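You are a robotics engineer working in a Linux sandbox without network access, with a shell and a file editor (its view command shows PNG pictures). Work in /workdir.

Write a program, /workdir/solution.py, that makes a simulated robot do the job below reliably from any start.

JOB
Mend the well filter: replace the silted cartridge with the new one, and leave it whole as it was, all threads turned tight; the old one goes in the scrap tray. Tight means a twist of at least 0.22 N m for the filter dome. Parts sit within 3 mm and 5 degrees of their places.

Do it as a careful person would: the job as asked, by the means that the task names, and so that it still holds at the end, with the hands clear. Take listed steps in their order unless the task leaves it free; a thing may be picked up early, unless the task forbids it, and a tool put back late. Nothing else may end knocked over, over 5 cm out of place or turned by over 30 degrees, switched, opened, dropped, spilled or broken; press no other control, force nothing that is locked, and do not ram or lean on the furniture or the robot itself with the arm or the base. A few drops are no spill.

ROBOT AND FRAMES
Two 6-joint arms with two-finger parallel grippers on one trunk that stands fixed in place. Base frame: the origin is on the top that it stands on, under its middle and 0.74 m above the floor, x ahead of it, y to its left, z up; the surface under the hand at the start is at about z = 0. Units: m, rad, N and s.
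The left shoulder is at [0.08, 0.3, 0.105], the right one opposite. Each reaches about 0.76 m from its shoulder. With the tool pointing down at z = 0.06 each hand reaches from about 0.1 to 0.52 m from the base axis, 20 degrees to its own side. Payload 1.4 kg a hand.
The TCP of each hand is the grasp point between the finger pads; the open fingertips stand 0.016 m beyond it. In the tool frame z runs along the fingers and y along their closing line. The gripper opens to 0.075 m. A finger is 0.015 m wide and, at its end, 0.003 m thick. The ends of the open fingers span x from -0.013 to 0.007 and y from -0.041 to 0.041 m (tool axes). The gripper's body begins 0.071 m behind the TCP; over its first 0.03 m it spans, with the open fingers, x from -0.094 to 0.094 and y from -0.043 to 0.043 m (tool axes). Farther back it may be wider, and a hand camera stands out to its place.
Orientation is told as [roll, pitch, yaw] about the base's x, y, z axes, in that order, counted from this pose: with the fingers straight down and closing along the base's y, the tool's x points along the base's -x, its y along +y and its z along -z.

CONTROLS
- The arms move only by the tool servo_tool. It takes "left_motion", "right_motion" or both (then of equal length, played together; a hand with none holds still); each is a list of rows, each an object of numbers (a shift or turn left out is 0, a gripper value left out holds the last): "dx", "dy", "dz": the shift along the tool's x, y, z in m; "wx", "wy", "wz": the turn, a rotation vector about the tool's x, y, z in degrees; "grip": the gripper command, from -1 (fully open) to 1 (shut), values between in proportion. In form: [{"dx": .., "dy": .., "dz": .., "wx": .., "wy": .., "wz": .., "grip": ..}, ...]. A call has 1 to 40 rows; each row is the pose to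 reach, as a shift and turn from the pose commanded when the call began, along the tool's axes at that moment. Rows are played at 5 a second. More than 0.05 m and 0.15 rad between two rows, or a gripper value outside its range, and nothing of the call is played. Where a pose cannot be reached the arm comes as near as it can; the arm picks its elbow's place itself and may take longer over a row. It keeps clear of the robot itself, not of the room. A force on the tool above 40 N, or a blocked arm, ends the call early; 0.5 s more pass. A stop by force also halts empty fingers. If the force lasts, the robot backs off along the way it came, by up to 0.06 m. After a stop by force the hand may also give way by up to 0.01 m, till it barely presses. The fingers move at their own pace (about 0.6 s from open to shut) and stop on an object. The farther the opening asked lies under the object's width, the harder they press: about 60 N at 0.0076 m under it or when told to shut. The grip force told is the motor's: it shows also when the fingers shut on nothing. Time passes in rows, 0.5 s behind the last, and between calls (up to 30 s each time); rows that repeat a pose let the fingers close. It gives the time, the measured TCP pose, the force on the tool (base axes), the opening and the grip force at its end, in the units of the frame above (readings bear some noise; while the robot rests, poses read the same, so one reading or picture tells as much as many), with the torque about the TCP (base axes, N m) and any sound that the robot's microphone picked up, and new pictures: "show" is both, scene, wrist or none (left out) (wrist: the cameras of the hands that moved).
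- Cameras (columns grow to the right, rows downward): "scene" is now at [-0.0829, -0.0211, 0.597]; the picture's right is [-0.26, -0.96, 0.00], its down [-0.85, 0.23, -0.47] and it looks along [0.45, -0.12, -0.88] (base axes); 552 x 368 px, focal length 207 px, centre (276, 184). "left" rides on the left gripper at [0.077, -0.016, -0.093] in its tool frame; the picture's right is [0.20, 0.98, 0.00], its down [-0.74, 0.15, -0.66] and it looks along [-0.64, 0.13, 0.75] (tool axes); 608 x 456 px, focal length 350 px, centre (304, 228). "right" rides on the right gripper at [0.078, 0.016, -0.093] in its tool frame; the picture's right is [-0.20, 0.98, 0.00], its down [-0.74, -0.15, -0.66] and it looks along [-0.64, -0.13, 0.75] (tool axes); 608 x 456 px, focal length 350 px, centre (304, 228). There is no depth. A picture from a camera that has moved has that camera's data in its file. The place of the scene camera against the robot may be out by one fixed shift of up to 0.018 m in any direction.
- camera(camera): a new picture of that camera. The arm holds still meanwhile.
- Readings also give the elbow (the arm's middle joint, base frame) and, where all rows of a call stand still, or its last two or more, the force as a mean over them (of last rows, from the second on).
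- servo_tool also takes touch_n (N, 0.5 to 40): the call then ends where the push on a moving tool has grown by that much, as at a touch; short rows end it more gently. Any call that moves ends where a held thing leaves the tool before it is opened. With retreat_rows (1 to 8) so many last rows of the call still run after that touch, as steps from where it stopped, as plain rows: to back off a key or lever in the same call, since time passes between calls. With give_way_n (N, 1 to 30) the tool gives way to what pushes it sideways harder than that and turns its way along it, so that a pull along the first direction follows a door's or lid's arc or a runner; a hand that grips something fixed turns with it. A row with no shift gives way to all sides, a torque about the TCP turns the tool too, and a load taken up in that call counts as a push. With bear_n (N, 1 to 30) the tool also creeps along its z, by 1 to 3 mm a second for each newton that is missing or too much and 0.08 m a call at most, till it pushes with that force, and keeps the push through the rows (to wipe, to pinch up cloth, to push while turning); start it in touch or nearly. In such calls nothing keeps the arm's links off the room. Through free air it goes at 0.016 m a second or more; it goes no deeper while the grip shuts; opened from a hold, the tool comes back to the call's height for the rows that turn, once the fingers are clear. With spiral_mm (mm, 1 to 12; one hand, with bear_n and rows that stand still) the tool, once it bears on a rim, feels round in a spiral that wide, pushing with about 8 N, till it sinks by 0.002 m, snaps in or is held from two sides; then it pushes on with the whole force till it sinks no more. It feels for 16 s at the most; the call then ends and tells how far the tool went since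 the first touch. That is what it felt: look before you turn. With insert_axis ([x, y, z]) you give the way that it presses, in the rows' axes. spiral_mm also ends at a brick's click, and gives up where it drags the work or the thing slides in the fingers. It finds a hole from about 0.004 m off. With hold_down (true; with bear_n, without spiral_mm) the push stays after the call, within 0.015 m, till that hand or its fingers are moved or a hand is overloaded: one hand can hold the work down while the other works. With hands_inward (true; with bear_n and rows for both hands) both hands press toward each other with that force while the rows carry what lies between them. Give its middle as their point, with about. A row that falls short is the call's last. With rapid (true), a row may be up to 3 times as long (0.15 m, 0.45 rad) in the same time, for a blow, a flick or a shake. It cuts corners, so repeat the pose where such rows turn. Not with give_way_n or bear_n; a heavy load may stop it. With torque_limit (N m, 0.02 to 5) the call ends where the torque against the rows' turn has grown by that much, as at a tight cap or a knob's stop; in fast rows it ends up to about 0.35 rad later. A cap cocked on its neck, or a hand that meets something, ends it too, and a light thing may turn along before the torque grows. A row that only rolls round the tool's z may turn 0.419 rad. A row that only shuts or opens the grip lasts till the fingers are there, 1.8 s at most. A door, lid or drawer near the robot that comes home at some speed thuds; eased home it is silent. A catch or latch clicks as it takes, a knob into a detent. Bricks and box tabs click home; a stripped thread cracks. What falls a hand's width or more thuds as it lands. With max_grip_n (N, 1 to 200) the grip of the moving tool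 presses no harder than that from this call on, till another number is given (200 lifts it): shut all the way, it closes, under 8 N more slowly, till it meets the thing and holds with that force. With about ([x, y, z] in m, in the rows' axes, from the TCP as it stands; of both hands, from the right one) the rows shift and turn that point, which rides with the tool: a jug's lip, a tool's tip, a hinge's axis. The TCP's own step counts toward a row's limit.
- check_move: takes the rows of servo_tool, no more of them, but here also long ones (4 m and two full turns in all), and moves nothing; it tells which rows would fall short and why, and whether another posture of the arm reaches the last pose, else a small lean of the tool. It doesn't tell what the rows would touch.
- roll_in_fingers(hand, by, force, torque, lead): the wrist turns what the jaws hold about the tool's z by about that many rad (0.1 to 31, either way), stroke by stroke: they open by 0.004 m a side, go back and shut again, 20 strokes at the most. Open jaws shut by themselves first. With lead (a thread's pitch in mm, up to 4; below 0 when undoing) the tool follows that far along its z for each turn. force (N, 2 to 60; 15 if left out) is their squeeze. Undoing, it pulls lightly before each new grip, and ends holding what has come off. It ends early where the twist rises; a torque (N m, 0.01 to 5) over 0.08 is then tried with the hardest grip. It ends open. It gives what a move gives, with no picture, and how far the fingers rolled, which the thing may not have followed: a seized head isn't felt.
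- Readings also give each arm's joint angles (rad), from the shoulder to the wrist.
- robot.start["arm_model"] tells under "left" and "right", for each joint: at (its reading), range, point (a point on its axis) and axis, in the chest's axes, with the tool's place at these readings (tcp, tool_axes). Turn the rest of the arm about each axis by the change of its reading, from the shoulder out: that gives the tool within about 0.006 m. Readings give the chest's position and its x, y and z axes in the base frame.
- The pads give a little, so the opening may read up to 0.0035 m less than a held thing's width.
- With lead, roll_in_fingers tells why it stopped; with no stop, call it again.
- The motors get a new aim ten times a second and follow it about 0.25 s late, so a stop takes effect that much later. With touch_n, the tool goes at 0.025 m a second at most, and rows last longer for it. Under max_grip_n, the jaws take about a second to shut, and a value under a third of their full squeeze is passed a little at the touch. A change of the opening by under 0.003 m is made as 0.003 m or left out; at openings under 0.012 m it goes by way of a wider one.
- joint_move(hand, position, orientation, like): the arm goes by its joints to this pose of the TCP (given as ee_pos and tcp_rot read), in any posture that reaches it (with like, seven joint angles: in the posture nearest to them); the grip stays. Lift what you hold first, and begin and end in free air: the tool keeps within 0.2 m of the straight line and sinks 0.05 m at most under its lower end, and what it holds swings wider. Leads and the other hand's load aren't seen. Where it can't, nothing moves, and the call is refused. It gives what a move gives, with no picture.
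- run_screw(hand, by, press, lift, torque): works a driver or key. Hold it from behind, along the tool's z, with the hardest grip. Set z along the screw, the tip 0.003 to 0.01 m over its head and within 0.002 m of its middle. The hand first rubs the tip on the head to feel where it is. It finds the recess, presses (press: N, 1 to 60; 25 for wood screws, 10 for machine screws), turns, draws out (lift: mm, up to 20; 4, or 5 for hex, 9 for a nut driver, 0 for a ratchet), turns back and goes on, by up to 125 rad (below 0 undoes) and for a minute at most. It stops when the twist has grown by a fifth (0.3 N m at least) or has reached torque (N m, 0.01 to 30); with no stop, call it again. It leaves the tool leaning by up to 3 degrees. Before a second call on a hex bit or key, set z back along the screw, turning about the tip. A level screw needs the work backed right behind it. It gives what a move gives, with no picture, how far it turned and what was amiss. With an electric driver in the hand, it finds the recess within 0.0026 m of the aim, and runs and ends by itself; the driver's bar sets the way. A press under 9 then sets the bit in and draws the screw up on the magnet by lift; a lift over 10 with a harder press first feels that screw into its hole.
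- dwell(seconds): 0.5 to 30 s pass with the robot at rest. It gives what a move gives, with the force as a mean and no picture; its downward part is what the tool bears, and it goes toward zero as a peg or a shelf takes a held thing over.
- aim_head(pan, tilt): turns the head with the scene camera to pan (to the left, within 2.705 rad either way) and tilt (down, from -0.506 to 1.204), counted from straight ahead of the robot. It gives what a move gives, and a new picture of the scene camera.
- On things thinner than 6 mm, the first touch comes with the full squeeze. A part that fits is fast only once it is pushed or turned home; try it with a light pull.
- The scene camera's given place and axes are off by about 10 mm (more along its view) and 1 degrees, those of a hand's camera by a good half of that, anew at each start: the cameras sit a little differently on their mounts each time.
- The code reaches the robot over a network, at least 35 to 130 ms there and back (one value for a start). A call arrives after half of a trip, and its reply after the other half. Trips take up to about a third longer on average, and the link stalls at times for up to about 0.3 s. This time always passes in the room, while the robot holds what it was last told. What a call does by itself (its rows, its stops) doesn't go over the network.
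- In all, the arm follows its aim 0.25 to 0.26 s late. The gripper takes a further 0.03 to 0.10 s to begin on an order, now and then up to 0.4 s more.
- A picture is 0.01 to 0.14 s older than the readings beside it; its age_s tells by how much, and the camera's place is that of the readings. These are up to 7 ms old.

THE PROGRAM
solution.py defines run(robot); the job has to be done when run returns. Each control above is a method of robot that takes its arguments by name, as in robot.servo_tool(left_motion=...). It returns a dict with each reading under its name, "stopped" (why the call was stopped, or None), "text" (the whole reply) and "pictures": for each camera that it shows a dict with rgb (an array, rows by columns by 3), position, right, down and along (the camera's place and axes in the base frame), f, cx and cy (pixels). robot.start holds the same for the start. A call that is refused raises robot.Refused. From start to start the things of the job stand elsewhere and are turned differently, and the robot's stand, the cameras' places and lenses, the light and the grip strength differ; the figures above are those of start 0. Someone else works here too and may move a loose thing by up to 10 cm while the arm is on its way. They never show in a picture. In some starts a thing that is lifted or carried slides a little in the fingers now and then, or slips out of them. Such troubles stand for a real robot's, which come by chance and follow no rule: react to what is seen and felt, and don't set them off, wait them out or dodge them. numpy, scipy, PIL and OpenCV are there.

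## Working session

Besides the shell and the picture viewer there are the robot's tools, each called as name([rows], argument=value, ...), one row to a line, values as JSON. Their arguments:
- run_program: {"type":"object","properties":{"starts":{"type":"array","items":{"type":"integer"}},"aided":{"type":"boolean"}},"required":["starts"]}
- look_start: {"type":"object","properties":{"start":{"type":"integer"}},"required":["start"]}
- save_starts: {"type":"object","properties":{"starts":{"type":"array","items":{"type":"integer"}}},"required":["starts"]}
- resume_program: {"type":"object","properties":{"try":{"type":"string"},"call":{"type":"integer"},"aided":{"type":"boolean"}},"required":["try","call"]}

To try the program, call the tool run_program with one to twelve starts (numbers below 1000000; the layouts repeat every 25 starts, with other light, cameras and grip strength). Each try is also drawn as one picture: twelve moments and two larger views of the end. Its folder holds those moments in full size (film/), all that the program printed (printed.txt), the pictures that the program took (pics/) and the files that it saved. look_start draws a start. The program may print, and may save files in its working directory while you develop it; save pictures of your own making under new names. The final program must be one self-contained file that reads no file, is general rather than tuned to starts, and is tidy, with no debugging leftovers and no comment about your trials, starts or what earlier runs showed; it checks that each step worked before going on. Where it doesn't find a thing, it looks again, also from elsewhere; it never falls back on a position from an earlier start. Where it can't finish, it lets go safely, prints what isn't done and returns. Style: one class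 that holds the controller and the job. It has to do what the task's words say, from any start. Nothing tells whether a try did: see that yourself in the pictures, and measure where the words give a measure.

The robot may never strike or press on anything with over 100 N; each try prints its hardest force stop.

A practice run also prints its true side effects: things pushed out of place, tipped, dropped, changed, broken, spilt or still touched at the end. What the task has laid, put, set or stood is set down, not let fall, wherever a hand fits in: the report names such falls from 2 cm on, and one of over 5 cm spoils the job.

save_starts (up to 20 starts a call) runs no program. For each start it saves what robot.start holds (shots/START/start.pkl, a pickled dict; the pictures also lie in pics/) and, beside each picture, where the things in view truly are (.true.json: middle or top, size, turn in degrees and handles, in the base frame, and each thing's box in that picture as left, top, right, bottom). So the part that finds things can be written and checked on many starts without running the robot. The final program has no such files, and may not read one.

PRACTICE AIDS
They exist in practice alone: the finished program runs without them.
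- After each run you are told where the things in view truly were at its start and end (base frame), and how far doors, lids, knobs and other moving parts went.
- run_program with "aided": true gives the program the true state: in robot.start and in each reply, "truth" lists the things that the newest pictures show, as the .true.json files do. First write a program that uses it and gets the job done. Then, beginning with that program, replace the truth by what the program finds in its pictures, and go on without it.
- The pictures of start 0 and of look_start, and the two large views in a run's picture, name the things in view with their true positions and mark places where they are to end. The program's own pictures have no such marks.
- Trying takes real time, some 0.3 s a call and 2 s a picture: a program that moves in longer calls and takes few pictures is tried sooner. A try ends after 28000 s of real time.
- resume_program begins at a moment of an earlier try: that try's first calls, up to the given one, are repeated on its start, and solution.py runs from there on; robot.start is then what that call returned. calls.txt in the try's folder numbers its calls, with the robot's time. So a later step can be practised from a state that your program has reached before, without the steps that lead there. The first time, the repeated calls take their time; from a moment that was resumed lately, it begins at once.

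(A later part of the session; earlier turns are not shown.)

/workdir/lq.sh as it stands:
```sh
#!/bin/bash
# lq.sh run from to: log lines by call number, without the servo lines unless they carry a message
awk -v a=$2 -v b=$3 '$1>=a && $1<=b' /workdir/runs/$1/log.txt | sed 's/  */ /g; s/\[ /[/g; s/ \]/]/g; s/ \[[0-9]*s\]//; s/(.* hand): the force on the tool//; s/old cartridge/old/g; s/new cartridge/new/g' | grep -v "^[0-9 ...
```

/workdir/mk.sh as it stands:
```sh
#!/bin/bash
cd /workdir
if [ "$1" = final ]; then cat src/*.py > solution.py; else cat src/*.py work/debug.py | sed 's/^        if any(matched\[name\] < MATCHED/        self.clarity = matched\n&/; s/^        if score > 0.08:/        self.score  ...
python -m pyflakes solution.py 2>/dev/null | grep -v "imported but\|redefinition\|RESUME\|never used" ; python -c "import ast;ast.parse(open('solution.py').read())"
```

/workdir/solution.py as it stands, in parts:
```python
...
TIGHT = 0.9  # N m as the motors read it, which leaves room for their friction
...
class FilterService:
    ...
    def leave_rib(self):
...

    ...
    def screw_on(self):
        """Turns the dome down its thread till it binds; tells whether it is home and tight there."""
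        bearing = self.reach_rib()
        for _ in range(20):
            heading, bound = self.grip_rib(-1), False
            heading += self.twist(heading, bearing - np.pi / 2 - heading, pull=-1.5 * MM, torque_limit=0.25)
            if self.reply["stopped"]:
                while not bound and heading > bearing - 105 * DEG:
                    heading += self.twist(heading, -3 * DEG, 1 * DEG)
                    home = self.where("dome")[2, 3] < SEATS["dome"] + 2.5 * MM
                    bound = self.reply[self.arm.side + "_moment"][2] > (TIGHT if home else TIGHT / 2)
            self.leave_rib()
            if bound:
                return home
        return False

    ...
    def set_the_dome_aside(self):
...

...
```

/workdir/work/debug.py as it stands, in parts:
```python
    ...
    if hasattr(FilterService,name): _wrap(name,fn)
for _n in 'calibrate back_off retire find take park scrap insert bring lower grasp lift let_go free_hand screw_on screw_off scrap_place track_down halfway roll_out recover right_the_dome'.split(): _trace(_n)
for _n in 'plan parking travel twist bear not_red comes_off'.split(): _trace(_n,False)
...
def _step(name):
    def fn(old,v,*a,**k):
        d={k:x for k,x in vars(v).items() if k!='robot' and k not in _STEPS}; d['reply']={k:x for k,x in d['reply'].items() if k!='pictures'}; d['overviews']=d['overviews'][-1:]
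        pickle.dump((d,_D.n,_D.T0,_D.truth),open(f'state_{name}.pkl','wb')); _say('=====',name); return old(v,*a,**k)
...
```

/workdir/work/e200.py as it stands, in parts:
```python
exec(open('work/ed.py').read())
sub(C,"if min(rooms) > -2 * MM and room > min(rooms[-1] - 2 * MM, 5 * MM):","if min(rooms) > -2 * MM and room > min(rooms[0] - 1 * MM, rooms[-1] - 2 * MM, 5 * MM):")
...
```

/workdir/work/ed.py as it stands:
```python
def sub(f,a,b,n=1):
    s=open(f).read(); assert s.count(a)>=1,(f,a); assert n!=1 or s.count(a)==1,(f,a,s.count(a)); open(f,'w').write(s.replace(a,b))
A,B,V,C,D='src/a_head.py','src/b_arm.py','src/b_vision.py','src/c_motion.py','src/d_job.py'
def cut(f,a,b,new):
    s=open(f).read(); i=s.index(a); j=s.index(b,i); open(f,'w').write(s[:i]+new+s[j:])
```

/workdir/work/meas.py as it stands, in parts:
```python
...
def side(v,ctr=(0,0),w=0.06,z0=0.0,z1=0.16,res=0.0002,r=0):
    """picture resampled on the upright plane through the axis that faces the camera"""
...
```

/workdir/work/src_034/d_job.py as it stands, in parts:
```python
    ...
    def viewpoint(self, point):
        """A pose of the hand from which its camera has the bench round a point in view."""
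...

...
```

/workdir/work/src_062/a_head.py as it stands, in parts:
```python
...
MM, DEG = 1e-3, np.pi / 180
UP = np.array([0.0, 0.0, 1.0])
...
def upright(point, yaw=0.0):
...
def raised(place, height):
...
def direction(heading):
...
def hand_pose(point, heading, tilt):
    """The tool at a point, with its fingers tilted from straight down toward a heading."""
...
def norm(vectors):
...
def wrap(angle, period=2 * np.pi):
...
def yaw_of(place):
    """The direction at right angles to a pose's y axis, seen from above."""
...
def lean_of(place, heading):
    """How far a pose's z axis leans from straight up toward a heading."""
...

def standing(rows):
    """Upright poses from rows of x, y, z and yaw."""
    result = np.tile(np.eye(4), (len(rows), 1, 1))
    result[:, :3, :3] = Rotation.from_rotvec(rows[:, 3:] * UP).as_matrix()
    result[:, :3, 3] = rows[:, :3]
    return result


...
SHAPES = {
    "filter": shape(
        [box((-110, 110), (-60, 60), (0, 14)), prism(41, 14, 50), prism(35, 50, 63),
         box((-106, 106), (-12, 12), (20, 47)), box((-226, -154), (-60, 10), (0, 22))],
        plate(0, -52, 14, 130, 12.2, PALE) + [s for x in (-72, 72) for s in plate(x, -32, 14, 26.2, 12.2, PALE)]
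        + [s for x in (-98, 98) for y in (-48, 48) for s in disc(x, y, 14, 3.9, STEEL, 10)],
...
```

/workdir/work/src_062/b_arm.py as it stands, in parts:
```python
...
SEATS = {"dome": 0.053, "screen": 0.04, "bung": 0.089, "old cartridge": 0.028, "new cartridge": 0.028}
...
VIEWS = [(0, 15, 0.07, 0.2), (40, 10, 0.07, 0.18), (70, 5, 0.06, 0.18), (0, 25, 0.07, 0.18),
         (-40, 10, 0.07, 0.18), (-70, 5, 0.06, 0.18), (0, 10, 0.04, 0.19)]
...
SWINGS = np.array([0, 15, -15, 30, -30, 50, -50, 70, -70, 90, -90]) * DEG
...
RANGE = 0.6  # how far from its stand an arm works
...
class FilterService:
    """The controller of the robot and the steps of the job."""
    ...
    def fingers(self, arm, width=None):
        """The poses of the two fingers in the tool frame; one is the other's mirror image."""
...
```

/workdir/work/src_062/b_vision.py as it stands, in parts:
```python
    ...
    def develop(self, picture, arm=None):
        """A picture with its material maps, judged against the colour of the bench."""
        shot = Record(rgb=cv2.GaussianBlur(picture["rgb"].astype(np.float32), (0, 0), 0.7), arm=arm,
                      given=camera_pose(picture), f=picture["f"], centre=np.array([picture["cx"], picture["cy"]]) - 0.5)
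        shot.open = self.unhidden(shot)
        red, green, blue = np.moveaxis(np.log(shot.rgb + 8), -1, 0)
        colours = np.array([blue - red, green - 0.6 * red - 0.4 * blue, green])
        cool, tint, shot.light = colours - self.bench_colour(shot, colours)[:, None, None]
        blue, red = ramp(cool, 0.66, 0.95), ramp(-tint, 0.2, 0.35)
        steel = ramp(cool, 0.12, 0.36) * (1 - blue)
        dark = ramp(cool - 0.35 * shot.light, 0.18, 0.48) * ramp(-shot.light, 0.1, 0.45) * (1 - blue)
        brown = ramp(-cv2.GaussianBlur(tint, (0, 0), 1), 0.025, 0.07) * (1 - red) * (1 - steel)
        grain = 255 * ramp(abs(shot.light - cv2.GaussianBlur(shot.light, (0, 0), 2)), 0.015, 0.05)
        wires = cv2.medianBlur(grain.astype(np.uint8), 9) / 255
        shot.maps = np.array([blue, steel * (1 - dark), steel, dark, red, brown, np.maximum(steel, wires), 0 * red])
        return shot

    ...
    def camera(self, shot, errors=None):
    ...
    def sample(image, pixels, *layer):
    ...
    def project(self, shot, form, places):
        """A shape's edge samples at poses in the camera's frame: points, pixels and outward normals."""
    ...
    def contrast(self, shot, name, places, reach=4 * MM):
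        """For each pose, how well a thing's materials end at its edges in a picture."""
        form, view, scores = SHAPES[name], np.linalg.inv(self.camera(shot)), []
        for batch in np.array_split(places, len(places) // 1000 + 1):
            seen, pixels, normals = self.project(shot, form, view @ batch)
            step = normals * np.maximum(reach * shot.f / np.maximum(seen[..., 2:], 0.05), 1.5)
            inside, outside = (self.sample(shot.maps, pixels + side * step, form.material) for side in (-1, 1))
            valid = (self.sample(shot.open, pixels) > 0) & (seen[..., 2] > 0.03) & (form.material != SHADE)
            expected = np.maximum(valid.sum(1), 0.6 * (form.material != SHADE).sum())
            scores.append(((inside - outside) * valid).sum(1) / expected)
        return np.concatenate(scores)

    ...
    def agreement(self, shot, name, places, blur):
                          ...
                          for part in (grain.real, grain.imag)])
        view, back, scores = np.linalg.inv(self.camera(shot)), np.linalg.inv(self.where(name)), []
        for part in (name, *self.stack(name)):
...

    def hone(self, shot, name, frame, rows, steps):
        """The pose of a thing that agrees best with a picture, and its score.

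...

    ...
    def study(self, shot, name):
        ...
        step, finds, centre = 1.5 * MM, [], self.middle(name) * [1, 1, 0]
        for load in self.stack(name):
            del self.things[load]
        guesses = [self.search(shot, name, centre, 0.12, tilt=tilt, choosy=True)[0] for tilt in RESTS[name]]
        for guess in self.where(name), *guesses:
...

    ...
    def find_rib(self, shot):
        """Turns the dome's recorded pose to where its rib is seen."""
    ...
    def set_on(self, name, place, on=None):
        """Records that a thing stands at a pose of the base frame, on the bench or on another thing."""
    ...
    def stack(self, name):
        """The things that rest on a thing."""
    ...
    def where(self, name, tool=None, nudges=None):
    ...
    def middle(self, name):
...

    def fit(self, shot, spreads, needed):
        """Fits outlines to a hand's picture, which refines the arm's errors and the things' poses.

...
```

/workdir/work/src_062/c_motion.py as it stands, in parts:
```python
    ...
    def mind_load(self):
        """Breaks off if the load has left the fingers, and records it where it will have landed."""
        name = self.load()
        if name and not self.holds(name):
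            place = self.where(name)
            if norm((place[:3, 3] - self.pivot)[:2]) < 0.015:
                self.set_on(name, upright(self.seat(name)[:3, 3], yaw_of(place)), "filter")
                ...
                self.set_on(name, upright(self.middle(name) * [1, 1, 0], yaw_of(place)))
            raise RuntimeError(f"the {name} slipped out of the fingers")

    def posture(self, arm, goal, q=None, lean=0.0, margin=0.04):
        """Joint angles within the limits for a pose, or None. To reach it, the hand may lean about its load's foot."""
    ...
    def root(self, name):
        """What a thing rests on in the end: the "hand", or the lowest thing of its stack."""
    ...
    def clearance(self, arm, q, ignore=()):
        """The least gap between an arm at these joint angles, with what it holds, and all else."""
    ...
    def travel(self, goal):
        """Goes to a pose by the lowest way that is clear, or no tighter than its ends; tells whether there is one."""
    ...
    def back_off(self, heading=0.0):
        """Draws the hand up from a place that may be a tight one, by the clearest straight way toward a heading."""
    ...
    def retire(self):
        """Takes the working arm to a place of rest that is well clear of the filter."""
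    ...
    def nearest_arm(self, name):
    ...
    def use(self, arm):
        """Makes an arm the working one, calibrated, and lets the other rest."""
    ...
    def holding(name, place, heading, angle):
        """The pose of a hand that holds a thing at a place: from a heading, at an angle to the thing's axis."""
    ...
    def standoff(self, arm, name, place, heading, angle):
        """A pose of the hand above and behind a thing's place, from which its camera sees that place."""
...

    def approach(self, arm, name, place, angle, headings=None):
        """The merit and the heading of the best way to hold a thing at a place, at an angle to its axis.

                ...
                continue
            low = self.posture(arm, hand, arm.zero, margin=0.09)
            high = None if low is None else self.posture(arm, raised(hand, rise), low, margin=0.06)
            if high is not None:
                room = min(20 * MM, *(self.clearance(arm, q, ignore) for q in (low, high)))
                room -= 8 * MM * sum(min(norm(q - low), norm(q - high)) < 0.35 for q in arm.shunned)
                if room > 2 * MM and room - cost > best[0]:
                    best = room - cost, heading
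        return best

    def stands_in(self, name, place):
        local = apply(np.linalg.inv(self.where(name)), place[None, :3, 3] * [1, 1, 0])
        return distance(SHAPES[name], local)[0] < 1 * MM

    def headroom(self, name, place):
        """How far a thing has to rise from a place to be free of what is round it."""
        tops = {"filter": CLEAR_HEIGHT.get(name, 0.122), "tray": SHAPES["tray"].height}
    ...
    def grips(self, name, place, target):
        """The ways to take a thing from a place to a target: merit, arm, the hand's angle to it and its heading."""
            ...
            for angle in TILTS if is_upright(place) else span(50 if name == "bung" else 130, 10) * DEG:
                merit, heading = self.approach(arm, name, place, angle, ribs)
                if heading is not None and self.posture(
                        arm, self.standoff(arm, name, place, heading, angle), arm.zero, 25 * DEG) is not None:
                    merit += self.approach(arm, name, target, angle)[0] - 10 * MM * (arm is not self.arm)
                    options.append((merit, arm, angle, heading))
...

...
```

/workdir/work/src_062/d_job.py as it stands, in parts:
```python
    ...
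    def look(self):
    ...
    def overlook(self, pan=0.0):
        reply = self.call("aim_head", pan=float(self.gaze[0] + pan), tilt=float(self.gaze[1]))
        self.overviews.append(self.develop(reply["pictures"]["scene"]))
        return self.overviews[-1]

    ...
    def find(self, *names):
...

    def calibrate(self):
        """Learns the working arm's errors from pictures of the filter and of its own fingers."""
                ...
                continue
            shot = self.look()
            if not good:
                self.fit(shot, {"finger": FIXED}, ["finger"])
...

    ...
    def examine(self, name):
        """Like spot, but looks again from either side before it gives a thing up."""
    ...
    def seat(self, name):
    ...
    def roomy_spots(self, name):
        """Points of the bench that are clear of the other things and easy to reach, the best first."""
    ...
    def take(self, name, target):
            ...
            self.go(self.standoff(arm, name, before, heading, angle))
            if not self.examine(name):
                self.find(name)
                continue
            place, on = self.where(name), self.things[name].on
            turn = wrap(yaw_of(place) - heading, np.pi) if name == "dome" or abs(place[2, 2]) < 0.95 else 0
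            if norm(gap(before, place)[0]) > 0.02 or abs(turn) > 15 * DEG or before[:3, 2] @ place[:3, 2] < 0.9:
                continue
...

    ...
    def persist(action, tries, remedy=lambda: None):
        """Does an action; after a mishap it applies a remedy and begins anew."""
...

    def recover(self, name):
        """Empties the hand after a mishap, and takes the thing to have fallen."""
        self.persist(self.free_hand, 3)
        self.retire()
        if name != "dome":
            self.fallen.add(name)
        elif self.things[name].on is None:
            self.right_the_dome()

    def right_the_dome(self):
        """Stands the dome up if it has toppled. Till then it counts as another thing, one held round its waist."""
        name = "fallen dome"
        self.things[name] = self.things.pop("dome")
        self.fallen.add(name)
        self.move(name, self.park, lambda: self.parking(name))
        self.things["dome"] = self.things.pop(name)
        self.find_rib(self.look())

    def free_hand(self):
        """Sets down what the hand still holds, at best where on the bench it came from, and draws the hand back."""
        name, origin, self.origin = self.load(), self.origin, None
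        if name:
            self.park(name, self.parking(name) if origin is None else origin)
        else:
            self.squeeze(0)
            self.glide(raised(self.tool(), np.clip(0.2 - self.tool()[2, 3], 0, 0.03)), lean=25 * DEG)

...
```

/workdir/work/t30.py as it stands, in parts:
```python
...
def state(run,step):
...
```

View /workdir/work/a.png

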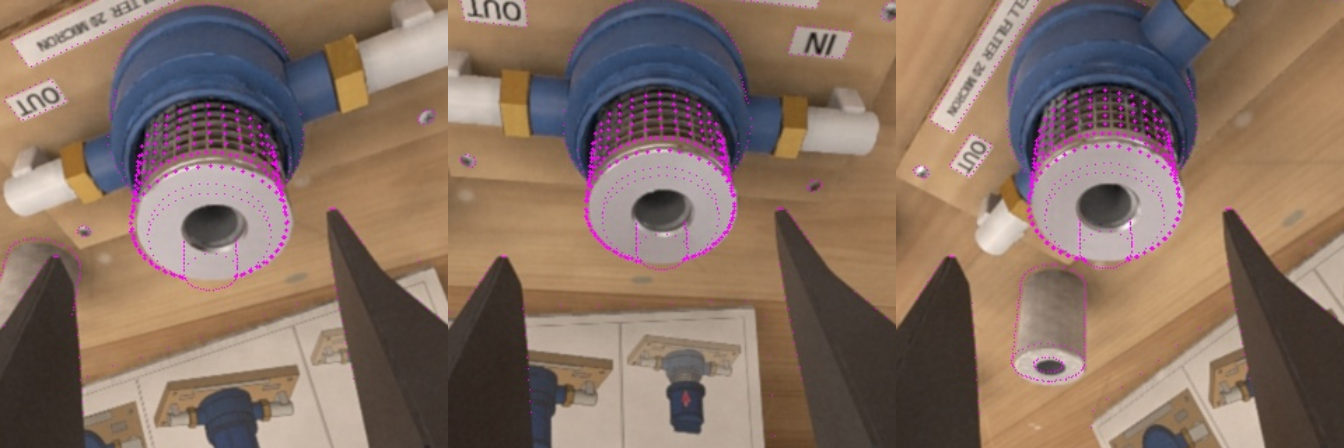

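```bash
cd /workdir; cat > work/e201.py <<'E'
exec(open('work/ed.py').read())
# memory
sub(V,"""        shot.maps = np.array([blue, steel * (1 - dark), steel, dark, red, brown, np.maximum(steel, wires), 0 * red])""",
"""        shot.maps = np.float32([blue, steel * (1 - dark), steel, dark, red, brown, np.maximum(steel, wires), 0 * red])""")
sub(V,"np.array_split(places, len(places) // 1000 + 1)","batches(places)")
cut(V,"        view, back, scores = np.linalg.inv(self.camera(shot)), np.linalg.inv(self.where(name)), []","    def hone(",
'''        view, back = np.linalg.inv(self.camera(shot)), np.linalg.inv(self.where(name))

        def matches(part, batch):
            _, pixels, normals = self.project(shot, SHAPES[part], view @ batch @ back @ self.where(part))
            x, y = np.moveaxis(normals, -1, 0)
            return self.sample(grain, pixels, 0) * (x * x - y * y) + self.sample(grain, pixels, 1) * 2 * x * y

        parts = name, *self.stack(name)
        return np.hstack([np.hstack([matches(part, batch) for part in parts]).mean(1) for batch in batches(places)])

''')
sub(A,'''def standing(rows):''','''def batches(places):
    return np.array_split(places, len(places) // 300 + 1)


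def standing(rows):''')
sub(D,'''        self.overviews.append(self.develop(reply["pictures"]["scene"]))
''','''        self.overviews = self.overviews[-9:] + [self.develop(reply["pictures"]["scene"])]
''')
# standoff
sub(C,'''                merit, heading = self.approach(arm, name, place, angle, ribs)
                if heading is not None and self.posture(
                        arm, self.standoff(arm, name, place, heading, angle), arm.zero, 25 * DEG) is not None:
''','''                merit, heading = self.approach(arm, name, place, angle, ribs, taking=True)
                if heading is not None:
''')
cut(C,"    def approach(self","    def stands_in",'''    def approach(self, arm, name, place, angle, headings=None, taking=False):
        """The merit and the heading of the best way to hold a thing at a place, at an angle to its axis.

        For taking it, the hand also needs room to stand off and look. Postures near those
        in which the arm has been held up count as tighter than they seem.
        """
        bearing, rise = self.bearing(arm, place[:3, 3]), self.headroom(name, place) - 5 * MM
        ignore = [self.root(name)] if self.root(name) != "filter" else []
        ignore += [other for other in ("filter", "tray") if self.stands_in(other, place)]
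        if headings is None:
            headings = bearing + SWINGS if abs(place[2, 2]) > 0.95 else yaw_of(place) + np.array([0, np.pi])
        best = -np.inf, None
        for heading in headings if norm(place[:3, 3] - arm.points[0]) < RANGE else []:
            tilt, hand = wrap(angle - lean_of(place, heading)), self.holding(name, place, heading, angle)
            cost = (6 * abs(wrap(heading - bearing)) + 12 * abs(tilt - 10 * DEG) + 40 * max(tilt - 25 * DEG, 0)) * MM
            if abs(tilt) > (42 if "filter" in ignore else 62) * DEG or 20 * MM - cost < best[0]:
                continue
            stations = [(hand, 0, 0.09), (raised(hand, rise), 0, 0.06)]
            if taking:
                stations.append((self.standoff(arm, name, place, heading, angle), 25 * DEG, 0.04))
            q, room, passed = arm.zero, 20 * MM, []
            for goal, lean, margin in stations:
                q = self.posture(arm, goal, q, lean, margin)
                if q is None:
                    break
                room = min(room, self.clearance(arm, q, ignore))
                passed.append(q)
            else:
                room -= 8 * MM * sum(norm(np.array(passed) - shunned).min() < 0.35 for shunned in arm.shunned)
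                if room > 2 * MM and room - cost > best[0]:
                    best = room - cost, heading
        return best

''')
# seat check
cut(C,"            place = self.where(name)\n            if norm((place[:3, 3] - self.pivot)[:2]) < 0.015:","            raise RuntimeError(f\"the {name} slipped",
'''            self.set_on(name, self.below(name))
''')
sub(C,'''"""Breaks off if the load has left the fingers, and records it where it will have landed."""''','''"""Breaks off if the load has left the fingers, and records it where it may have landed."""''')
sub(V,'''    def fit(self, shot, spreads, needed):''','''    def below(self, name):
        """The pose in which a thing would stand on the bench right under where it is."""
        return upright(self.middle(name) * [1, 1, 0], yaw_of(self.where(name)))

    def unload(self, name):
        """Forgets what rests on a thing, since a fall may have parted them."""
        for load in self.stack(name):
            del self.things[load]

    def fit(self, shot, spreads, needed):''')
sub(V,'''        for load in self.stack(name):
            del self.things[load]
        guesses''','''        self.unload(name)
        guesses''')
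sub(D,'''            if not self.examine(name):
                self.find(name)
                continue
''','''            if not self.examine(name):
                if self.things[name].on:
                    raise RuntimeError(f"the {name} isn't seen in its seat")
                self.find(name)
                continue
''')
cut(D,"    def recover(self","    def right_the_dome",'''    def recover(self, name):
        """Empties the hand after a mishap; unless the thing is in its seat, it is taken to have fallen."""
        self.persist(self.free_hand, 3)
        self.retire()
        if name in SEATS and norm((self.middle(name) - self.pivot)[:2]) < 0.09 and self.is_seated(name):
            return
        if name == "dome":
            self.right_the_dome()
        else:
            self.fallen.add(name)

    def is_seated(self, name):
        """Looks from well above whether a part is in its seat, and records it there or else on the bench."""
        on_bench = self.below(name) if self.things[name].on else self.where(name)
        self.unload(name)
        self.set_on(name, upright(self.seat(name)[:3, 3], yaw_of(on_bench)), "filter")
        self.use(self.nearest_arm("filter"))
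        if self.travel(self.viewpoint(*VIEWS[-1])):
            if name == "dome":
                self.find_rib(self.look())
            if self.examine(name):
                return True
        self.set_on(name, on_bench)
        return False

''')
cut(D,"    def calibrate(self","            shot = self.look()\n            if not good",'''    def viewpoint(self, swing, tilt, back, height):
        """The pose for one of the views of the filter; from afar the hand keeps farther back and swings less."""
        beyond = max(norm(self.pivot - self.arm.points[0]) - 0.47, 0)
        heading = self.bearing(self.arm, self.pivot) + swing * DEG / (1 + beyond / 0.05)
        point = self.pivot + height * UP - (back + 1.5 * beyond) * direction(heading)
        return hand_pose(point, heading, tilt * DEG + 2.5 * beyond)

    def calibrate(self):
        """Learns the working arm's errors from pictures of the filter and of its own fingers."""
        arm, good = self.arm, 0
        self.back_off()
        for view in VIEWS:
            if not self.travel(self.viewpoint(*view)):
                continue
''')
sub('work/debug.py',"roll_out recover right_the_dome'","roll_out recover right_the_dome is_seated'")
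E
python work/e201.py; ./mk.sh final; python work/t123.py
cat > work/t125.py <<'E'
exec(open('work/t30.py').read())
import types
old=types.ModuleType('o'); exec(''.join(open(f).read() for f in sorted(glob.glob('/workdir/work/src_062/*.py'))),vars(old))
runs=[f'062_start{n}' for n in range(311,323)]+[f'056_start{n}' for n in range(299,310)]+['064_start248','063_start225']
for r in runs:
    out=[]
    for step,name in (('set_the_dome_aside','dome'),('fit_the_new_cartridge','new cartridge'),('refit_the_screen','screen'),('refit_the_dome','dome')):
        v=state(r,step)
        for a in v.arms: vars(a).setdefault('shunned',[])
        o=old.FilterService.__new__(old.FilterService); vars(o).update(vars(v))
        tgt=v.seat(name) if step!='set_the_dome_aside' else upright(v.roomy_spots(name)[0])
        res=[]
        for s in (o,v):
            t=time.time(); g=s.grips(name,s.where(name),tgt); b=max(g,key=lambda x:x[0]) if g else None
            res.append((b[1].side[0],round(b[2]/DEG),round(b[3]/DEG),round(b[0]*1e3)) if b else None)
        if res[0]!=res[1]: out.append((name,res))
    print(r,out)
E
python work/t125.py
```

```text
102 ['dome'] 43 MB 0.72 float32 8 [36.56  1.23 90.86]
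104 ['dome'] 43 MB 0.73 float32 8 [36.56  1.23 90.8 ]
134 ['screen'] 49 MB 1.32 float32 8 [ 6.09  0.41 49.35]
50 MB 7.226779222488403
159
062_start311 []
062_start312 []
062_start313 [('dome', [('r', 16, 81, 37), ('r', 16, 81, 32)])]
062_start314 []
062_start315 []
062_start316 []
062_start317 []
062_start318 []
062_start319 []
062_start320 []
062_start321 [('new cartridge', [('r', 16, 80, 26), ('r', 25, 170, 24)])]
062_start322 []
056_start299 []
056_start300 []
056_start301 []
056_start302 []
056_start303 []
056_start304 []
056_start305 []
056_start306 []
056_start307 []
056_start308 []
056_start309 []
064_start248 [('new cartridge', [('r', 16, 84, 24), ('r', 16, 114, 22)])]Traceback (most recent call last):
  File "/workdir/work/t125.py", line 8, in <module>
    v=state(r,step)
  File "<string>", line 14, in state
FileNotFoundError: [Errno 2] No such file or directory: 'runs/063_start225/state_refit_the_dome.pkl'
```

```bash
cd /workdir; cat > work/e202.py <<'E'
exec(open('work/ed.py').read())
cut(C,"            stations = [(hand, 0, 0.09)","    def stands_in",'''            low = self.posture(arm, hand, arm.zero, margin=0.09)
            high = None if low is None else self.posture(arm, raised(hand, rise), low, margin=0.06)
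            if high is None or (taking and not self.has_room(arm, self.standoff(arm, name, place, heading, angle))):
                continue
            room = min(20 * MM, *(self.clearance(arm, q, ignore) for q in (low, high)))
            room -= 8 * MM * sum(min(norm(q - low), norm(q - high)) < 0.35 for q in arm.shunned)
            if room > 2 * MM and room - cost > best[0]:
                best = room - cost, heading
        return best

    def has_room(self, arm, goal):
        q = self.posture(arm, goal, arm.zero, 25 * DEG)
        return q is not None and self.clearance(arm, q) > 2 * MM

''')
E
python work/e202.py; sed -i "s/,'063_start225'//" work/t125.py; sed -i "s/    print(r,out)/    if out: print(r,out)/" work/t125.py; sed -i "s/^runs=.*/runs=[f'062_start{n}' for n in range(311,323)]+[f'056_start{n}' for n in range(299,310)]+[f'053_start{n}' for n in range(287,299)]+['064_start248']/" work/t125.py; python work/t125.py; ./mk.sh 064_start242 set_the_dome_aside; grep -n "looks\|^9[3-9] \|^10[01] " runs/064_start242/log.txt | cut -c1-60 | head -0; python - <<'E'
import pickle
L=pickle.load(open('/workdir/runs/064_start242/looks.pkl','rb')); print([n for n in L if 80<n<106])
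E
```

```text
[82, 95, 101, 103, 105]Traceback (most recent call last):
  File "/workdir/work/t125.py", line 8, in <module>
    v=state(r,step)
  File "<string>", line 14, in state
FileNotFoundError: [Errno 2] No such file or directory: 'runs/053_start287/state_set_the_dome_aside.pkl'
```

```bash
cd /workdir; sed -i "s/^runs=.*/runs=['064_start248']/" work/t125.py; python work/t125.py; ./mk.sh 064_start242 set_the_dome_aside; cat >> solution.py <<'E'
LOOK=101; FALLEN=[]; LAST='set_the_dome_aside'
FIRST='v.things.__setitem__("dome",v.things.pop("fallen dome")),v.fallen.clear(),v.recover("dome"),FilterService.set_the_dome_aside(v)'
E
```

```text
064_start248 [('new cartridge', [('r', 16, 84, 24), ('r', 19, 99, 23)])]
```

resume_program(try="064_start242", call=100, aided=true)

```text
start 242: the program ran to its end; ended at 231 s after 6 calls; force stops 0; side effects: none; picture: runs/065_start242/film.png
truly, at the start (base frame, m): new cartridge middle [0.364, -0.36, 0.035], turned -145.0 degrees; wire screen middle [0.212, -0.212, 0.071], turned -45.0 degrees; filter dome middle [0.212, -0.212, 0.102], turned -45.0 degrees; scrap top [0.502, -0.474, 0.004], turned -45.0 degrees; leaflet middle [0.571, -0.137, 0.133], turned -57.0 degrees; scrap tray middle [0.502, -0.474, 0.018], turned -45.0 degrees
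truly, at the end (base frame, m): new cartridge middle [0.364, -0.36, 0.035], turned -145.0 degrees; wire screen middle [0.21, -0.213, 0.071], turned -46.0 degrees; sealing bung middle [0.211, -0.212, 0.106], turned -45.0 degrees; filter dome middle [0.212, -0.212, 0.111], turned 46.0 degrees; silted cartridge middle [0.212, -0.213, 0.063], turned -45.0 degrees; leaflet middle [0.571, -0.137, 0.133], turned -57.0 degrees; scrap tray middle [0.502, -0.474, 0.018], turned -45.0 degrees
====',RESUME[1]); eval(FIRST,globals(),dict(v=v))
                                          ~~~~^^^^^^^^^^^^^^^^^^^^^^^^^^^
  File "<string>", line 1, in <module>
  File "solution.py", line 1729, in <lambda>
    old=getattr(FilterService,name); f=lambda self,*a,**k:fn(old,self,*a,**k); f.__name__=name; setattr(FilterService,name,f)
                                                          ~~^^^^^^^^^^^^^^^^^
  File "solution.py", line 1789, in fn
    pickle.dump((d,_D.n,_D.T0,_D.truth),open(f'state_{name}.pkl','wb')); _say('=====',name); return old(v,*a,**k)
    ~~~~~~~~~~~^^^^^^^^^^^^^^^^^^^^^^^^^^^^^^^^^^^^^^^^^^^^^^^^^^^^^^^^
AttributeError: Can't get local object 'run.<locals>.<lambda>'

calls 106 real 283
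```

```bash
cd /workdir; sed 's/  */ /g' runs/065_start242/log.txt | grep -v "^ \|Trace" | cut -c1-170 | head -16; sed -i "s/if k!='robot' and k not in _STEPS}/if k!='robot' and not callable(x)}/" work/debug.py;  ./mk.sh 064_start226 set_the_screen_aside; python - <<'E'
import pickle
L=pickle.load(open('/workdir/runs/064_start226/looks.pkl','rb')); print([n for n in L if 160<n<175])
E
tail -1 solution.py
```

```text
100 ===== set_the_dome_aside
100 RECOVER dome [270s]
100 FREE_HAND [270s]
101 t=223 r n=2 [-39.3 -15.6 138.9] yaw 41 tilt 6.9 F [-1 -2 3] Mz -0.02 w 0.0749 
102 t=224 r n=2 [-34.2 -10.3 168.8] yaw 41 tilt 8.8 F [-1 -1 -3] Mz -0.02 w 0.0749 
102 RETIRE [273s]
103 t=228 r n=14 [ 142.1 -103.4 211.9] yaw 0 tilt 16.6 F [-6 0 -4] Mz 0.02 w 0.0749 
103 IS_SEATED dome [277s]
104 t=231 r n=12 [-31.8 -22.9 187.5] yaw 36 tilt 12.0 F [2 0 3] Mz 0.05 w 0.0749 
106 fit True {'filter': 0.97, 'dome': 0.78} tool [-0.2 -0.3 -0.5] moved [0.2 0.1 0.1] err[-0.1 0. -0.4] tilt 0.4/0 dyaw 1 true 91
106 fit True {'filter': 0.97, 'dome': 0.78} tool [ 0.1 0. -0.1] moved [ 0. -0. -0.] err[-0.1 0. -0.4] tilt 0.4/0 dyaw 1 true 91
AttributeError: Can't get local object 'run.<locals>.<lambda>'

[163, 166, 168, 170]
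RESUME=('064_start226','set_the_screen_aside')
```

resume_program(try="064_start226", call=163, aided=true)

```text
start 226: the program ran to its end; ended at 762 s after 265 calls; force stops 0; side effects: none; picture: runs/066_start226/film.png
truly, at the start (base frame, m): new cartridge middle [0.409, -0.229, 0.035], turned 39.0 degrees; wire screen middle [0.247, -0.177, 0.071], turned -45.0 degrees; filter dome middle [0.247, -0.177, 0.102], turned -45.0 degrees; scrap tray middle [0.537, -0.438, 0.018], turned -45.0 degrees; leaflet middle [0.532, -0.028, 0.133], turned -37.0 degrees
truly, at the end (base frame, m): new cartridge middle [0.248, -0.177, 0.063], turned 60.0 degrees; wire screen middle [0.249, -0.176, 0.071], turned -41.0 degrees; filter dome middle [0.318, -0.361, 0.049], turned 169.0 degrees; silted cartridge middle [0.466, -0.449, 0.039], turned -70.0 degrees; leaflet middle [0.532, -0.028, 0.133], turned -37.0 degrees; scrap tray middle [0.527, -0.461, 0.018], turned -53.0 degrees
Trying again, because the screen isn't seen in its seat.
Trying again, because no hand can get at the bung.
Trying again, because no hand can take the bung where it has to go.
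Trying again, because no hand can take the bung where it has to go.
Trying again, because no hand can take the bung where it has to go.
Trying again, because no hand can take the bung where it has to go.
Stopped, because no hand can take the bung where it has to go. Not done: refit the bung, refit the dome, tighten the dome, scrap the old cartridge
calls 428 real 1112
```

```bash
cd /workdir; n=$(grep "===== refit_the_bung" runs/066_start226/log.txt | cut -d' ' -f1); ./lq.sh 066_start226 $n 430 140 | grep -v "search\|FREE_HAND\|RETIRE\|fit True {'fi[nl][gt]er': [0-9.]*} " | uniq | head -24; grep -h "bung" runs/066_start226/pics/*.true.json 2>/dev/null | head -2
```

```text
301 fit True {'filter': 0.94, 'screen': 0.82} tool [-0.6 -0.2 -0.2] moved [-0.2 -0.2 1.] err[-2.3 -1.2 0.5] tilt 0.1/0
301 ===== refit_the_bung
302 fit False {'filter': 0.37, 'bung': 0.18} tool [0. 0. 0.] moved [0. 0. 0.] err[130.3 176.3 89.] tilt 0.0/131
304 fit False {'filter': 0.93, 'bung': 0.13} tool [0. 0. 0.] moved [0. 0. 0.] err[130.3 176.3 89.] tilt 0.0/131
306 fit False {'filter': 0.94, 'bung': 0.11} tool [0. 0. 0.] moved [0. 0. 0.] err[130.3 176.3 89.] tilt 0.0/131
306 FIND bung
309 TRACK_DOWN bung
311 study bung True [0.45, 0.22, 0.46] [213.8 -250. 17.5] axis [-5.9 2.9 7.5] err[343.5 -73.4 1.2] tilt 41.0/131
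311 HALFWAY bung
312 parking -> @[174.3 58.1 0.]
312 RECOVER bung
315 TRACK_DOWN bung
317 study bung True [0.46, 0.27, 0.39] [213.2 -250. 17.5] axis [-5.9 2.9 7.5] err[342.9 -73.4 1.2] tilt 41.0/131
317 HALFWAY bung
318 parking -> @[174.3 58.1 0.]
318 halfway -> @[424.8 -256.3 0.]
318 TAKE bung @[424.8 -256.3 0.]
318 plan -> (right -0.698 5.819)
320 study bung False [0.22, 0.19, 0.18] [218.3 -252.2 17.5] axis [-5.1 4.1 7.5] err[348.1 -75.5 1.2] tilt 41.0/131
322 study bung True [0.28, 0.22, 0.18] [215.3 -253.9 17.5] axis [-5.9 2.9 7.5] err[345. -77.3 1.2] tilt 41.0/131
323 GRASP bung @[464.3 -419.6 34.5]
324 t=572 r n=5 touch_n=10 [206.8 -248.3 61.2] yaw -27 tilt 0.3 F [0 0 -3] Mz 0.01 w 0.075 stopped in row 5  changed by as much as was asked
332 grasp -> False
333 RECOVER bung
```

```bash
cd /workdir; cat > work/e203.py <<'E'
exec(open('work/ed.py').read())
sub(D,'''                    bound = self.reply[self.arm.side + "_moment"][2] > (TIGHT if home else TIGHT / 2)
            self.leave_rib()
            if bound:
                return home
''','''                    moment = self.reply[self.arm.side + "_moment"][2]
                    bound = moment > (TIGHT if home else TIGHT / 2)
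            self.leave_rib()
            if bound:
                print(f"The dome binds at {moment:.2f} N m,", "on its seat." if home else "short of its seat.")
                return home
''')
E
python work/e203.py; ./mk.sh final; awk 'length>120{print FILENAME": "FNR": "length}' solution.py; python -m pyflakes solution.py; python - <<'E'
import re,ast
s=open('/workdir/solution.py').read(); t=ast.parse(s)
names=[n.name for n in ast.walk(t) if isinstance(n,(ast.FunctionDef,ast.ClassDef))]+[x.id for n in t.body if isinstance(n,ast.Assign) for tt in n.targets for x in ast.walk(tt) if isinstance(x,ast.Name)]
print([n for n in names if len(re.findall(r'\b'+n+r'\b',s))<2], len(s.split('\n')), re.findall(r'open\(|truth|pickle|import os',s))
E
rm -rf work/src_067; cp -r src work/src_067
```

```text
['__init__'] 1709 []
python3.13: No module named pyflakes
```

run_program(starts=[323,324,325,326,327,328,329,330,331,332,333,335])

```text
start 323: the program ran to its end; ended at 676 s after 349 calls; force stops 0; side effects: none; picture: runs/067_start323/film.png
truly, at the start (base frame, m): new cartridge middle [0.098, 0.064, 0.035], turned -157.0 degrees; wire screen middle [0.25, 0.1, 0.071], turned -90.0 degrees; filter dome middle [0.25, 0.1, 0.102], turned -90.0 degrees; silted cartridge middle [0.25, 0.1, 0.063], turned -90.0 degrees; scrap top [0.27, -0.29, 0.004], turned -90.0 degrees; scrap tray middle [0.27, -0.29, 0.018], turned -90.0 degrees; leaflet middle [0.571, -0.056, 0.133], turned -96.0 degrees; seal grease box middle [0.665, -0.64, 0.028], turned -75.0 degrees
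truly, at the end (base frame, m): wire screen middle [0.251, 0.101, 0.071], turned -168.0 degrees; filter dome middle [0.25, 0.1, 0.102], turned -45.0 degrees; silted cartridge middle [0.274, -0.29, 0.039], turned -170.0 degrees; scrap top [0.27, -0.29, 0.004], turned -90.0 degrees; scrap tray middle [0.27, -0.29, 0.018], turned -90.0 degrees; leaflet middle [0.571, -0.056, 0.133], turned -96.0 degrees
The dome binds at 0.98 N m, on its seat.

start 324: the program ran to its end; ended at 640 s after 353 calls; force stops 0; side effects: none; picture: runs/067_start324/film.png
truly, at the start (base frame, m): new cartridge middle [0.103, 0.058, 0.035], turned -110.0 degrees; wire screen middle [0.25, 0.1, 0.071], turned -90.0 degrees; filter dome middle [0.25, 0.1, 0.102], turned -90.0 degrees; silted cartridge middle [0.25, 0.1, 0.063], turned -90.0 degrees; scrap top [0.27, -0.29, 0.004], turned -90.0 degrees; scrap tray middle [0.27, -0.29, 0.018], turned -90.0 degrees; leaflet middle [0.57, 0.083, 0.133], turned -103.0 degrees; seal grease box middle [0.665, -0.64, 0.028], turned -75.0 degrees
truly, at the end (base frame, m): new cartridge middle [0.251, 0.1, 0.063], turned -145.0 degrees; wire screen middle [0.251, 0.099, 0.07], turned -91.0 degrees; filter dome middle [0.25, 0.1, 0.102], turned -47.0 degrees; silted cartridge middle [0.269, -0.29, 0.039], turned -104.0 degrees; scrap top [0.27, -0.29, 0.004], turned -90.0 degrees; scrap tray middle [0.27, -0.29, 0.018], turned -90.0 degrees; leaflet middle [0.57, 0.083, 0.133], turned -103.0 degrees
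The dome binds at 0.96 N m, on its seat.

start 325: the program ran to its end; ended at 679 s after 355 calls; force stops 0; side effects: none; picture: runs/067_start325/film.png
truly, at the start (base frame, m): new cartridge middle [0.073, -0.091, 0.035], turned -170.0 degrees; wire screen middle [0.25, 0.1, 0.071], turned -90.0 degrees; filter dome middle [0.25, 0.1, 0.102], turned -90.0 degrees; scrap top [0.27, -0.29, 0.004], turned -90.0 degrees; scrap tray middle [0.27, -0.29, 0.018], turned -90.0 degrees; leaflet middle [0.568, 0.021, 0.133], turned -106.0 degrees; seal grease box middle [0.665, -0.64, 0.028], turned -75.0 degrees
truly, at the end (base frame, m): wire screen middle [0.249, 0.1, 0.071], turned -92.0 degrees; filter dome middle [0.25, 0.1, 0.102], turned -48.0 degrees; silted cartridge middle [0.284, -0.29, 0.039], turned -155.0 degrees; scrap top [0.27, -0.29, 0.004], turned -90.0 degrees; scrap tray middle [0.27, -0.29, 0.018], turned -90.0 degrees; leaflet middle [0.568, 0.021, 0.133], turned -106.0 degrees
The dome binds at 1.00 N m, on its seat.

start 326: the program ran to its end; ended at 652 s after 346 calls; force stops 0; side effects: none; picture: runs/067_start326/film.png
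truly, at the start (base frame, m): new cartridge middle [0.409, -0.229, 0.035], turned 39.0 degrees; wire screen middle [0.247, -0.177, 0.071], turned -45.0 degrees; filter dome middle [0.247, -0.177, 0.102], turned -45.0 degrees; scrap tray middle [0.537, -0.438, 0.018], turned -45.0 degrees; leaflet middle [0.532, -0.028, 0.133], turned -37.0 degrees
truly, at the end (base frame, m): wire screen middle [0.249, -0.176, 0.071], turned -45.0 degrees; filter dome middle [0.247, -0.177, 0.102], turned 32.0 degrees; silted cartridge middle [0.487, -0.419, 0.039], turned -77.0 degrees; leaflet middle [0.532, -0.028, 0.133], turned -37.0 degrees; scrap tray middle [0.537, -0.438, 0.018], turned -45.0 degrees
The dome binds at 1.00 N m, on its seat.

start 327: the program ran to its end; ended at 635 s after 330 calls; force stops 0; side effects: none; picture: runs/067_start327/film.png
truly, at the start (base frame, m): new cartridge middle [0.355, -0.348, 0.035], turned 86.0 degrees; wire screen middle [0.212, -0.212, 0.071], turned -45.0 degrees; filter dome middle [0.212, -0.212, 0.102], turned -45.0 degrees; scrap top [0.502, -0.474, 0.004], turned -45.0 degrees; leaflet middle [0.464, -0.139, 0.133], turned -39.0 degrees; scrap tray middle [0.502, -0.474, 0.018], turned -45.0 degrees
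truly, at the end (base frame, m): wire screen middle [0.212, -0.212, 0.071], turned -46.0 degrees; filter dome middle [0.212, -0.212, 0.102], turned 30.0 degrees; silted cartridge middle [0.455, -0.453, 0.039], turned -151.0 degrees; leaflet middle [0.464, -0.139, 0.133], turned -39.0 degrees; scrap tray middle [0.502, -0.474, 0.018], turned -45.0 degrees
The dome binds at 0.94 N m, on its seat.

start 328: the program ran to its end; ended at 623 s after 327 calls; force stops 0; side effects: none; picture: runs/067_start328/film.png
truly, at the start (base frame, m): wire screen middle [0.212, -0.212, 0.071], turned -45.0 degrees; filter dome middle [0.212, -0.212, 0.102], turned -45.0 degrees; scrap top [0.502, -0.474, 0.004], turned -45.0 degrees; leaflet middle [0.582, -0.171, 0.133], turned -57.0 degrees; scrap tray middle [0.502, -0.474, 0.018], turned -45.0 degrees
truly, at the end (base frame, m): wire screen middle [0.211, -0.211, 0.071], turned 4.0 degrees; filter dome middle [0.212, -0.212, 0.102], turned 29.0 degrees; silted cartridge middle [0.453, -0.456, 0.039], turned -148.0 degrees; leaflet middle [0.582, -0.171, 0.133], turned -57.0 degrees; scrap tray middle [0.502, -0.474, 0.018], turned -45.0 degrees
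The dome binds at 1.04 N m, on its seat.

start 329: the program ran to its end; ended at 635 s after 326 calls; force stops 0; side effects: none; picture: runs/067_start329/film.png
truly, at the start (base frame, m): new cartridge middle [0.334, 0.124, 0.035], turned 77.0 degrees; wire screen middle [0.212, 0.212, 0.071], turned 45.0 degrees; filter dome middle [0.212, 0.212, 0.102], turned 45.0 degrees; scrap top [0.474, 0.502, 0.004], turned 45.0 degrees; scrap tray middle [0.474, 0.502, 0.018], turned 45.0 degrees
truly, at the end (base frame, m): wire screen middle [0.212, 0.213, 0.071], turned 45.0 degrees; filter dome middle [0.212, 0.212, 0.102], turned 153.0 degrees; silted cartridge middle [0.43, 0.485, 0.039], turned 51.0 degrees; scrap top [0.474, 0.502, 0.004], turned 45.0 degrees; scrap tray middle [0.474, 0.502, 0.018], turned 45.0 degrees; leaflet middle [-0.015, 0.505, 0.133], turned 48.0 degrees
The dome binds at 1.01 N m, on its seat.

start 330: the program ran to its end; ended at 643 s after 343 calls; force stops 0; side effects: none; picture: runs/067_start330/film.png
truly, at the start (base frame, m): new cartridge middle [0.402, -0.3, 0.035], turned 156.0 degrees; wire screen middle [0.247, -0.177, 0.071], turned -45.0 degrees; filter dome middle [0.247, -0.177, 0.102], turned -45.0 degrees; scrap tray middle [0.537, -0.438, 0.018], turned -45.0 degrees; leaflet middle [0.513, 0.016, 0.133], turned -60.0 degrees
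truly, at the end (base frame, m): wire screen middle [0.249, -0.176, 0.071], turned 5.0 degrees; filter dome middle [0.247, -0.177, 0.102], turned 34.0 degrees; silted cartridge middle [0.494, -0.421, 0.039], turned -94.0 degrees; scrap tray middle [0.537, -0.438, 0.018], turned -45.0 degrees; leaflet middle [0.513, 0.016, 0.133], turned -60.0 degrees
The dome binds at 1.33 N m, on its seat.

start 331: the program ran to its end; ended at 624 s after 320 calls; force stops 0; side effects: none; picture: runs/067_start331/film.png
truly, at the start (base frame, m): new cartridge middle [0.474, -0.278, 0.035], turned 120.0 degrees; wire screen middle [0.247, -0.177, 0.071], turned -45.0 degrees; filter dome middle [0.247, -0.177, 0.102], turned -45.0 degrees; scrap tray middle [0.537, -0.438, 0.018], turned -45.0 degrees; leaflet middle [0.486, 0.008, 0.133], turned -41.0 degrees
truly, at the end (base frame, m): new cartridge middle [0.248, -0.176, 0.063], turned 166.0 degrees; wire screen middle [0.249, -0.176, 0.071], turned -42.0 degrees; filter dome middle [0.247, -0.177, 0.102], turned 35.0 degrees; silted cartridge middle [0.487, -0.419, 0.039], turned -78.0 degrees; leaflet middle [0.486, 0.008, 0.133], turned -41.0 degrees; scrap tray middle [0.537, -0.438, 0.018], turned -45.0 degrees
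The dome binds at 0.97 N m, on its seat.

start 332: the program ran to its end; ended at 624 s after 336 calls; force stops 0; side effects: none; picture: runs/067_start332/film.png
truly, at the start (base frame, m): new cartridge middle [0.256, -0.377, 0.035], turned 35.0 degrees; wire screen middle [0.247, -0.177, 0.071], turned -45.0 degrees; filter dome middle [0.247, -0.177, 0.102], turned -45.0 degrees; scrap top [0.537, -0.438, 0.004], turned -45.0 degrees; scrap tray middle [0.537, -0.438, 0.018], turned -45.0 degrees; leaflet middle [0.612, -0.146, 0.133], turned -45.0 degrees
truly, at the end (base frame, m): wire screen middle [0.248, -0.177, 0.071], turned -46.0 degrees; filter dome middle [0.247, -0.177, 0.102], turned 35.0 degrees; silted cartridge middle [0.489, -0.419, 0.039], turned -93.0 degrees; scrap tray middle [0.537, -0.438, 0.018], turned -45.0 degrees; leaflet middle [0.612, -0.146, 0.133], turned -45.0 degrees
The dome binds at 1.14 N m, on its seat.

start 333: the program ran to its end; ended at 658 s after 344 calls; force stops 0; side effects: none; picture: runs/067_start333/film.png
truly, at the start (base frame, m): new cartridge middle [0.39, -0.314, 0.035], turned 94.0 degrees; wire screen middle [0.247, -0.177, 0.071], turned -45.0 degrees; filter dome middle [0.247, -0.177, 0.102], turned -45.0 degrees; scrap tray middle [0.537, -0.438, 0.018], turned -45.0 degrees; leaflet middle [0.517, 0.011, 0.133], turned -50.0 degrees
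truly, at the end (base frame, m): wire screen middle [0.248, -0.176, 0.071], turned 8.0 degrees; filter dome middle [0.247, -0.177, 0.102], turned 36.0 degrees; silted cartridge middle [0.493, -0.422, 0.039], turned -94.0 degrees; scrap tray middle [0.537, -0.438, 0.018], turned -45.0 degrees; leaflet middle [0.517, 0.011, 0.133], turned -50.0 degrees
The dome binds at 1.15 N m, on its seat.

start 335: the program ran to its end; ended at 612 s after 340 calls; force stops 0; side effects: none; picture: runs/067_start335/film.png
truly, at the start (base frame, m): new cartridge middle [0.386, -0.152, 0.035], turned -138.0 degrees; wire screen middle [0.283, -0.212, 0.071], turned -45.0 degrees; filter dome middle [0.283, -0.212, 0.102], turned -40.0 degrees; scrap top [0.429, -0.431, 0.004], turned -54.0 degrees; scrap tray middle [0.429, -0.431, 0.018], turned -54.0 degrees; leaflet middle [0.555, -0.002, 0.133], turned -45.0 degrees
truly, at the end (base frame, m): wire screen middle [0.284, -0.212, 0.07], turned -28.0 degrees; filter dome middle [0.283, -0.212, 0.102], turned 23.0 degrees; silted cartridge middle [0.429, -0.429, 0.039], turned -87.0 degrees; scrap top [0.429, -0.431, 0.004], turned -54.0 degrees; scrap tray middle [0.429, -0.431, 0.018], turned -54.0 degrees; leaflet middle [0.555, -0.002, 0.133], turned -45.0 degrees
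The dome binds at 1.19 N m, on its seat.
```

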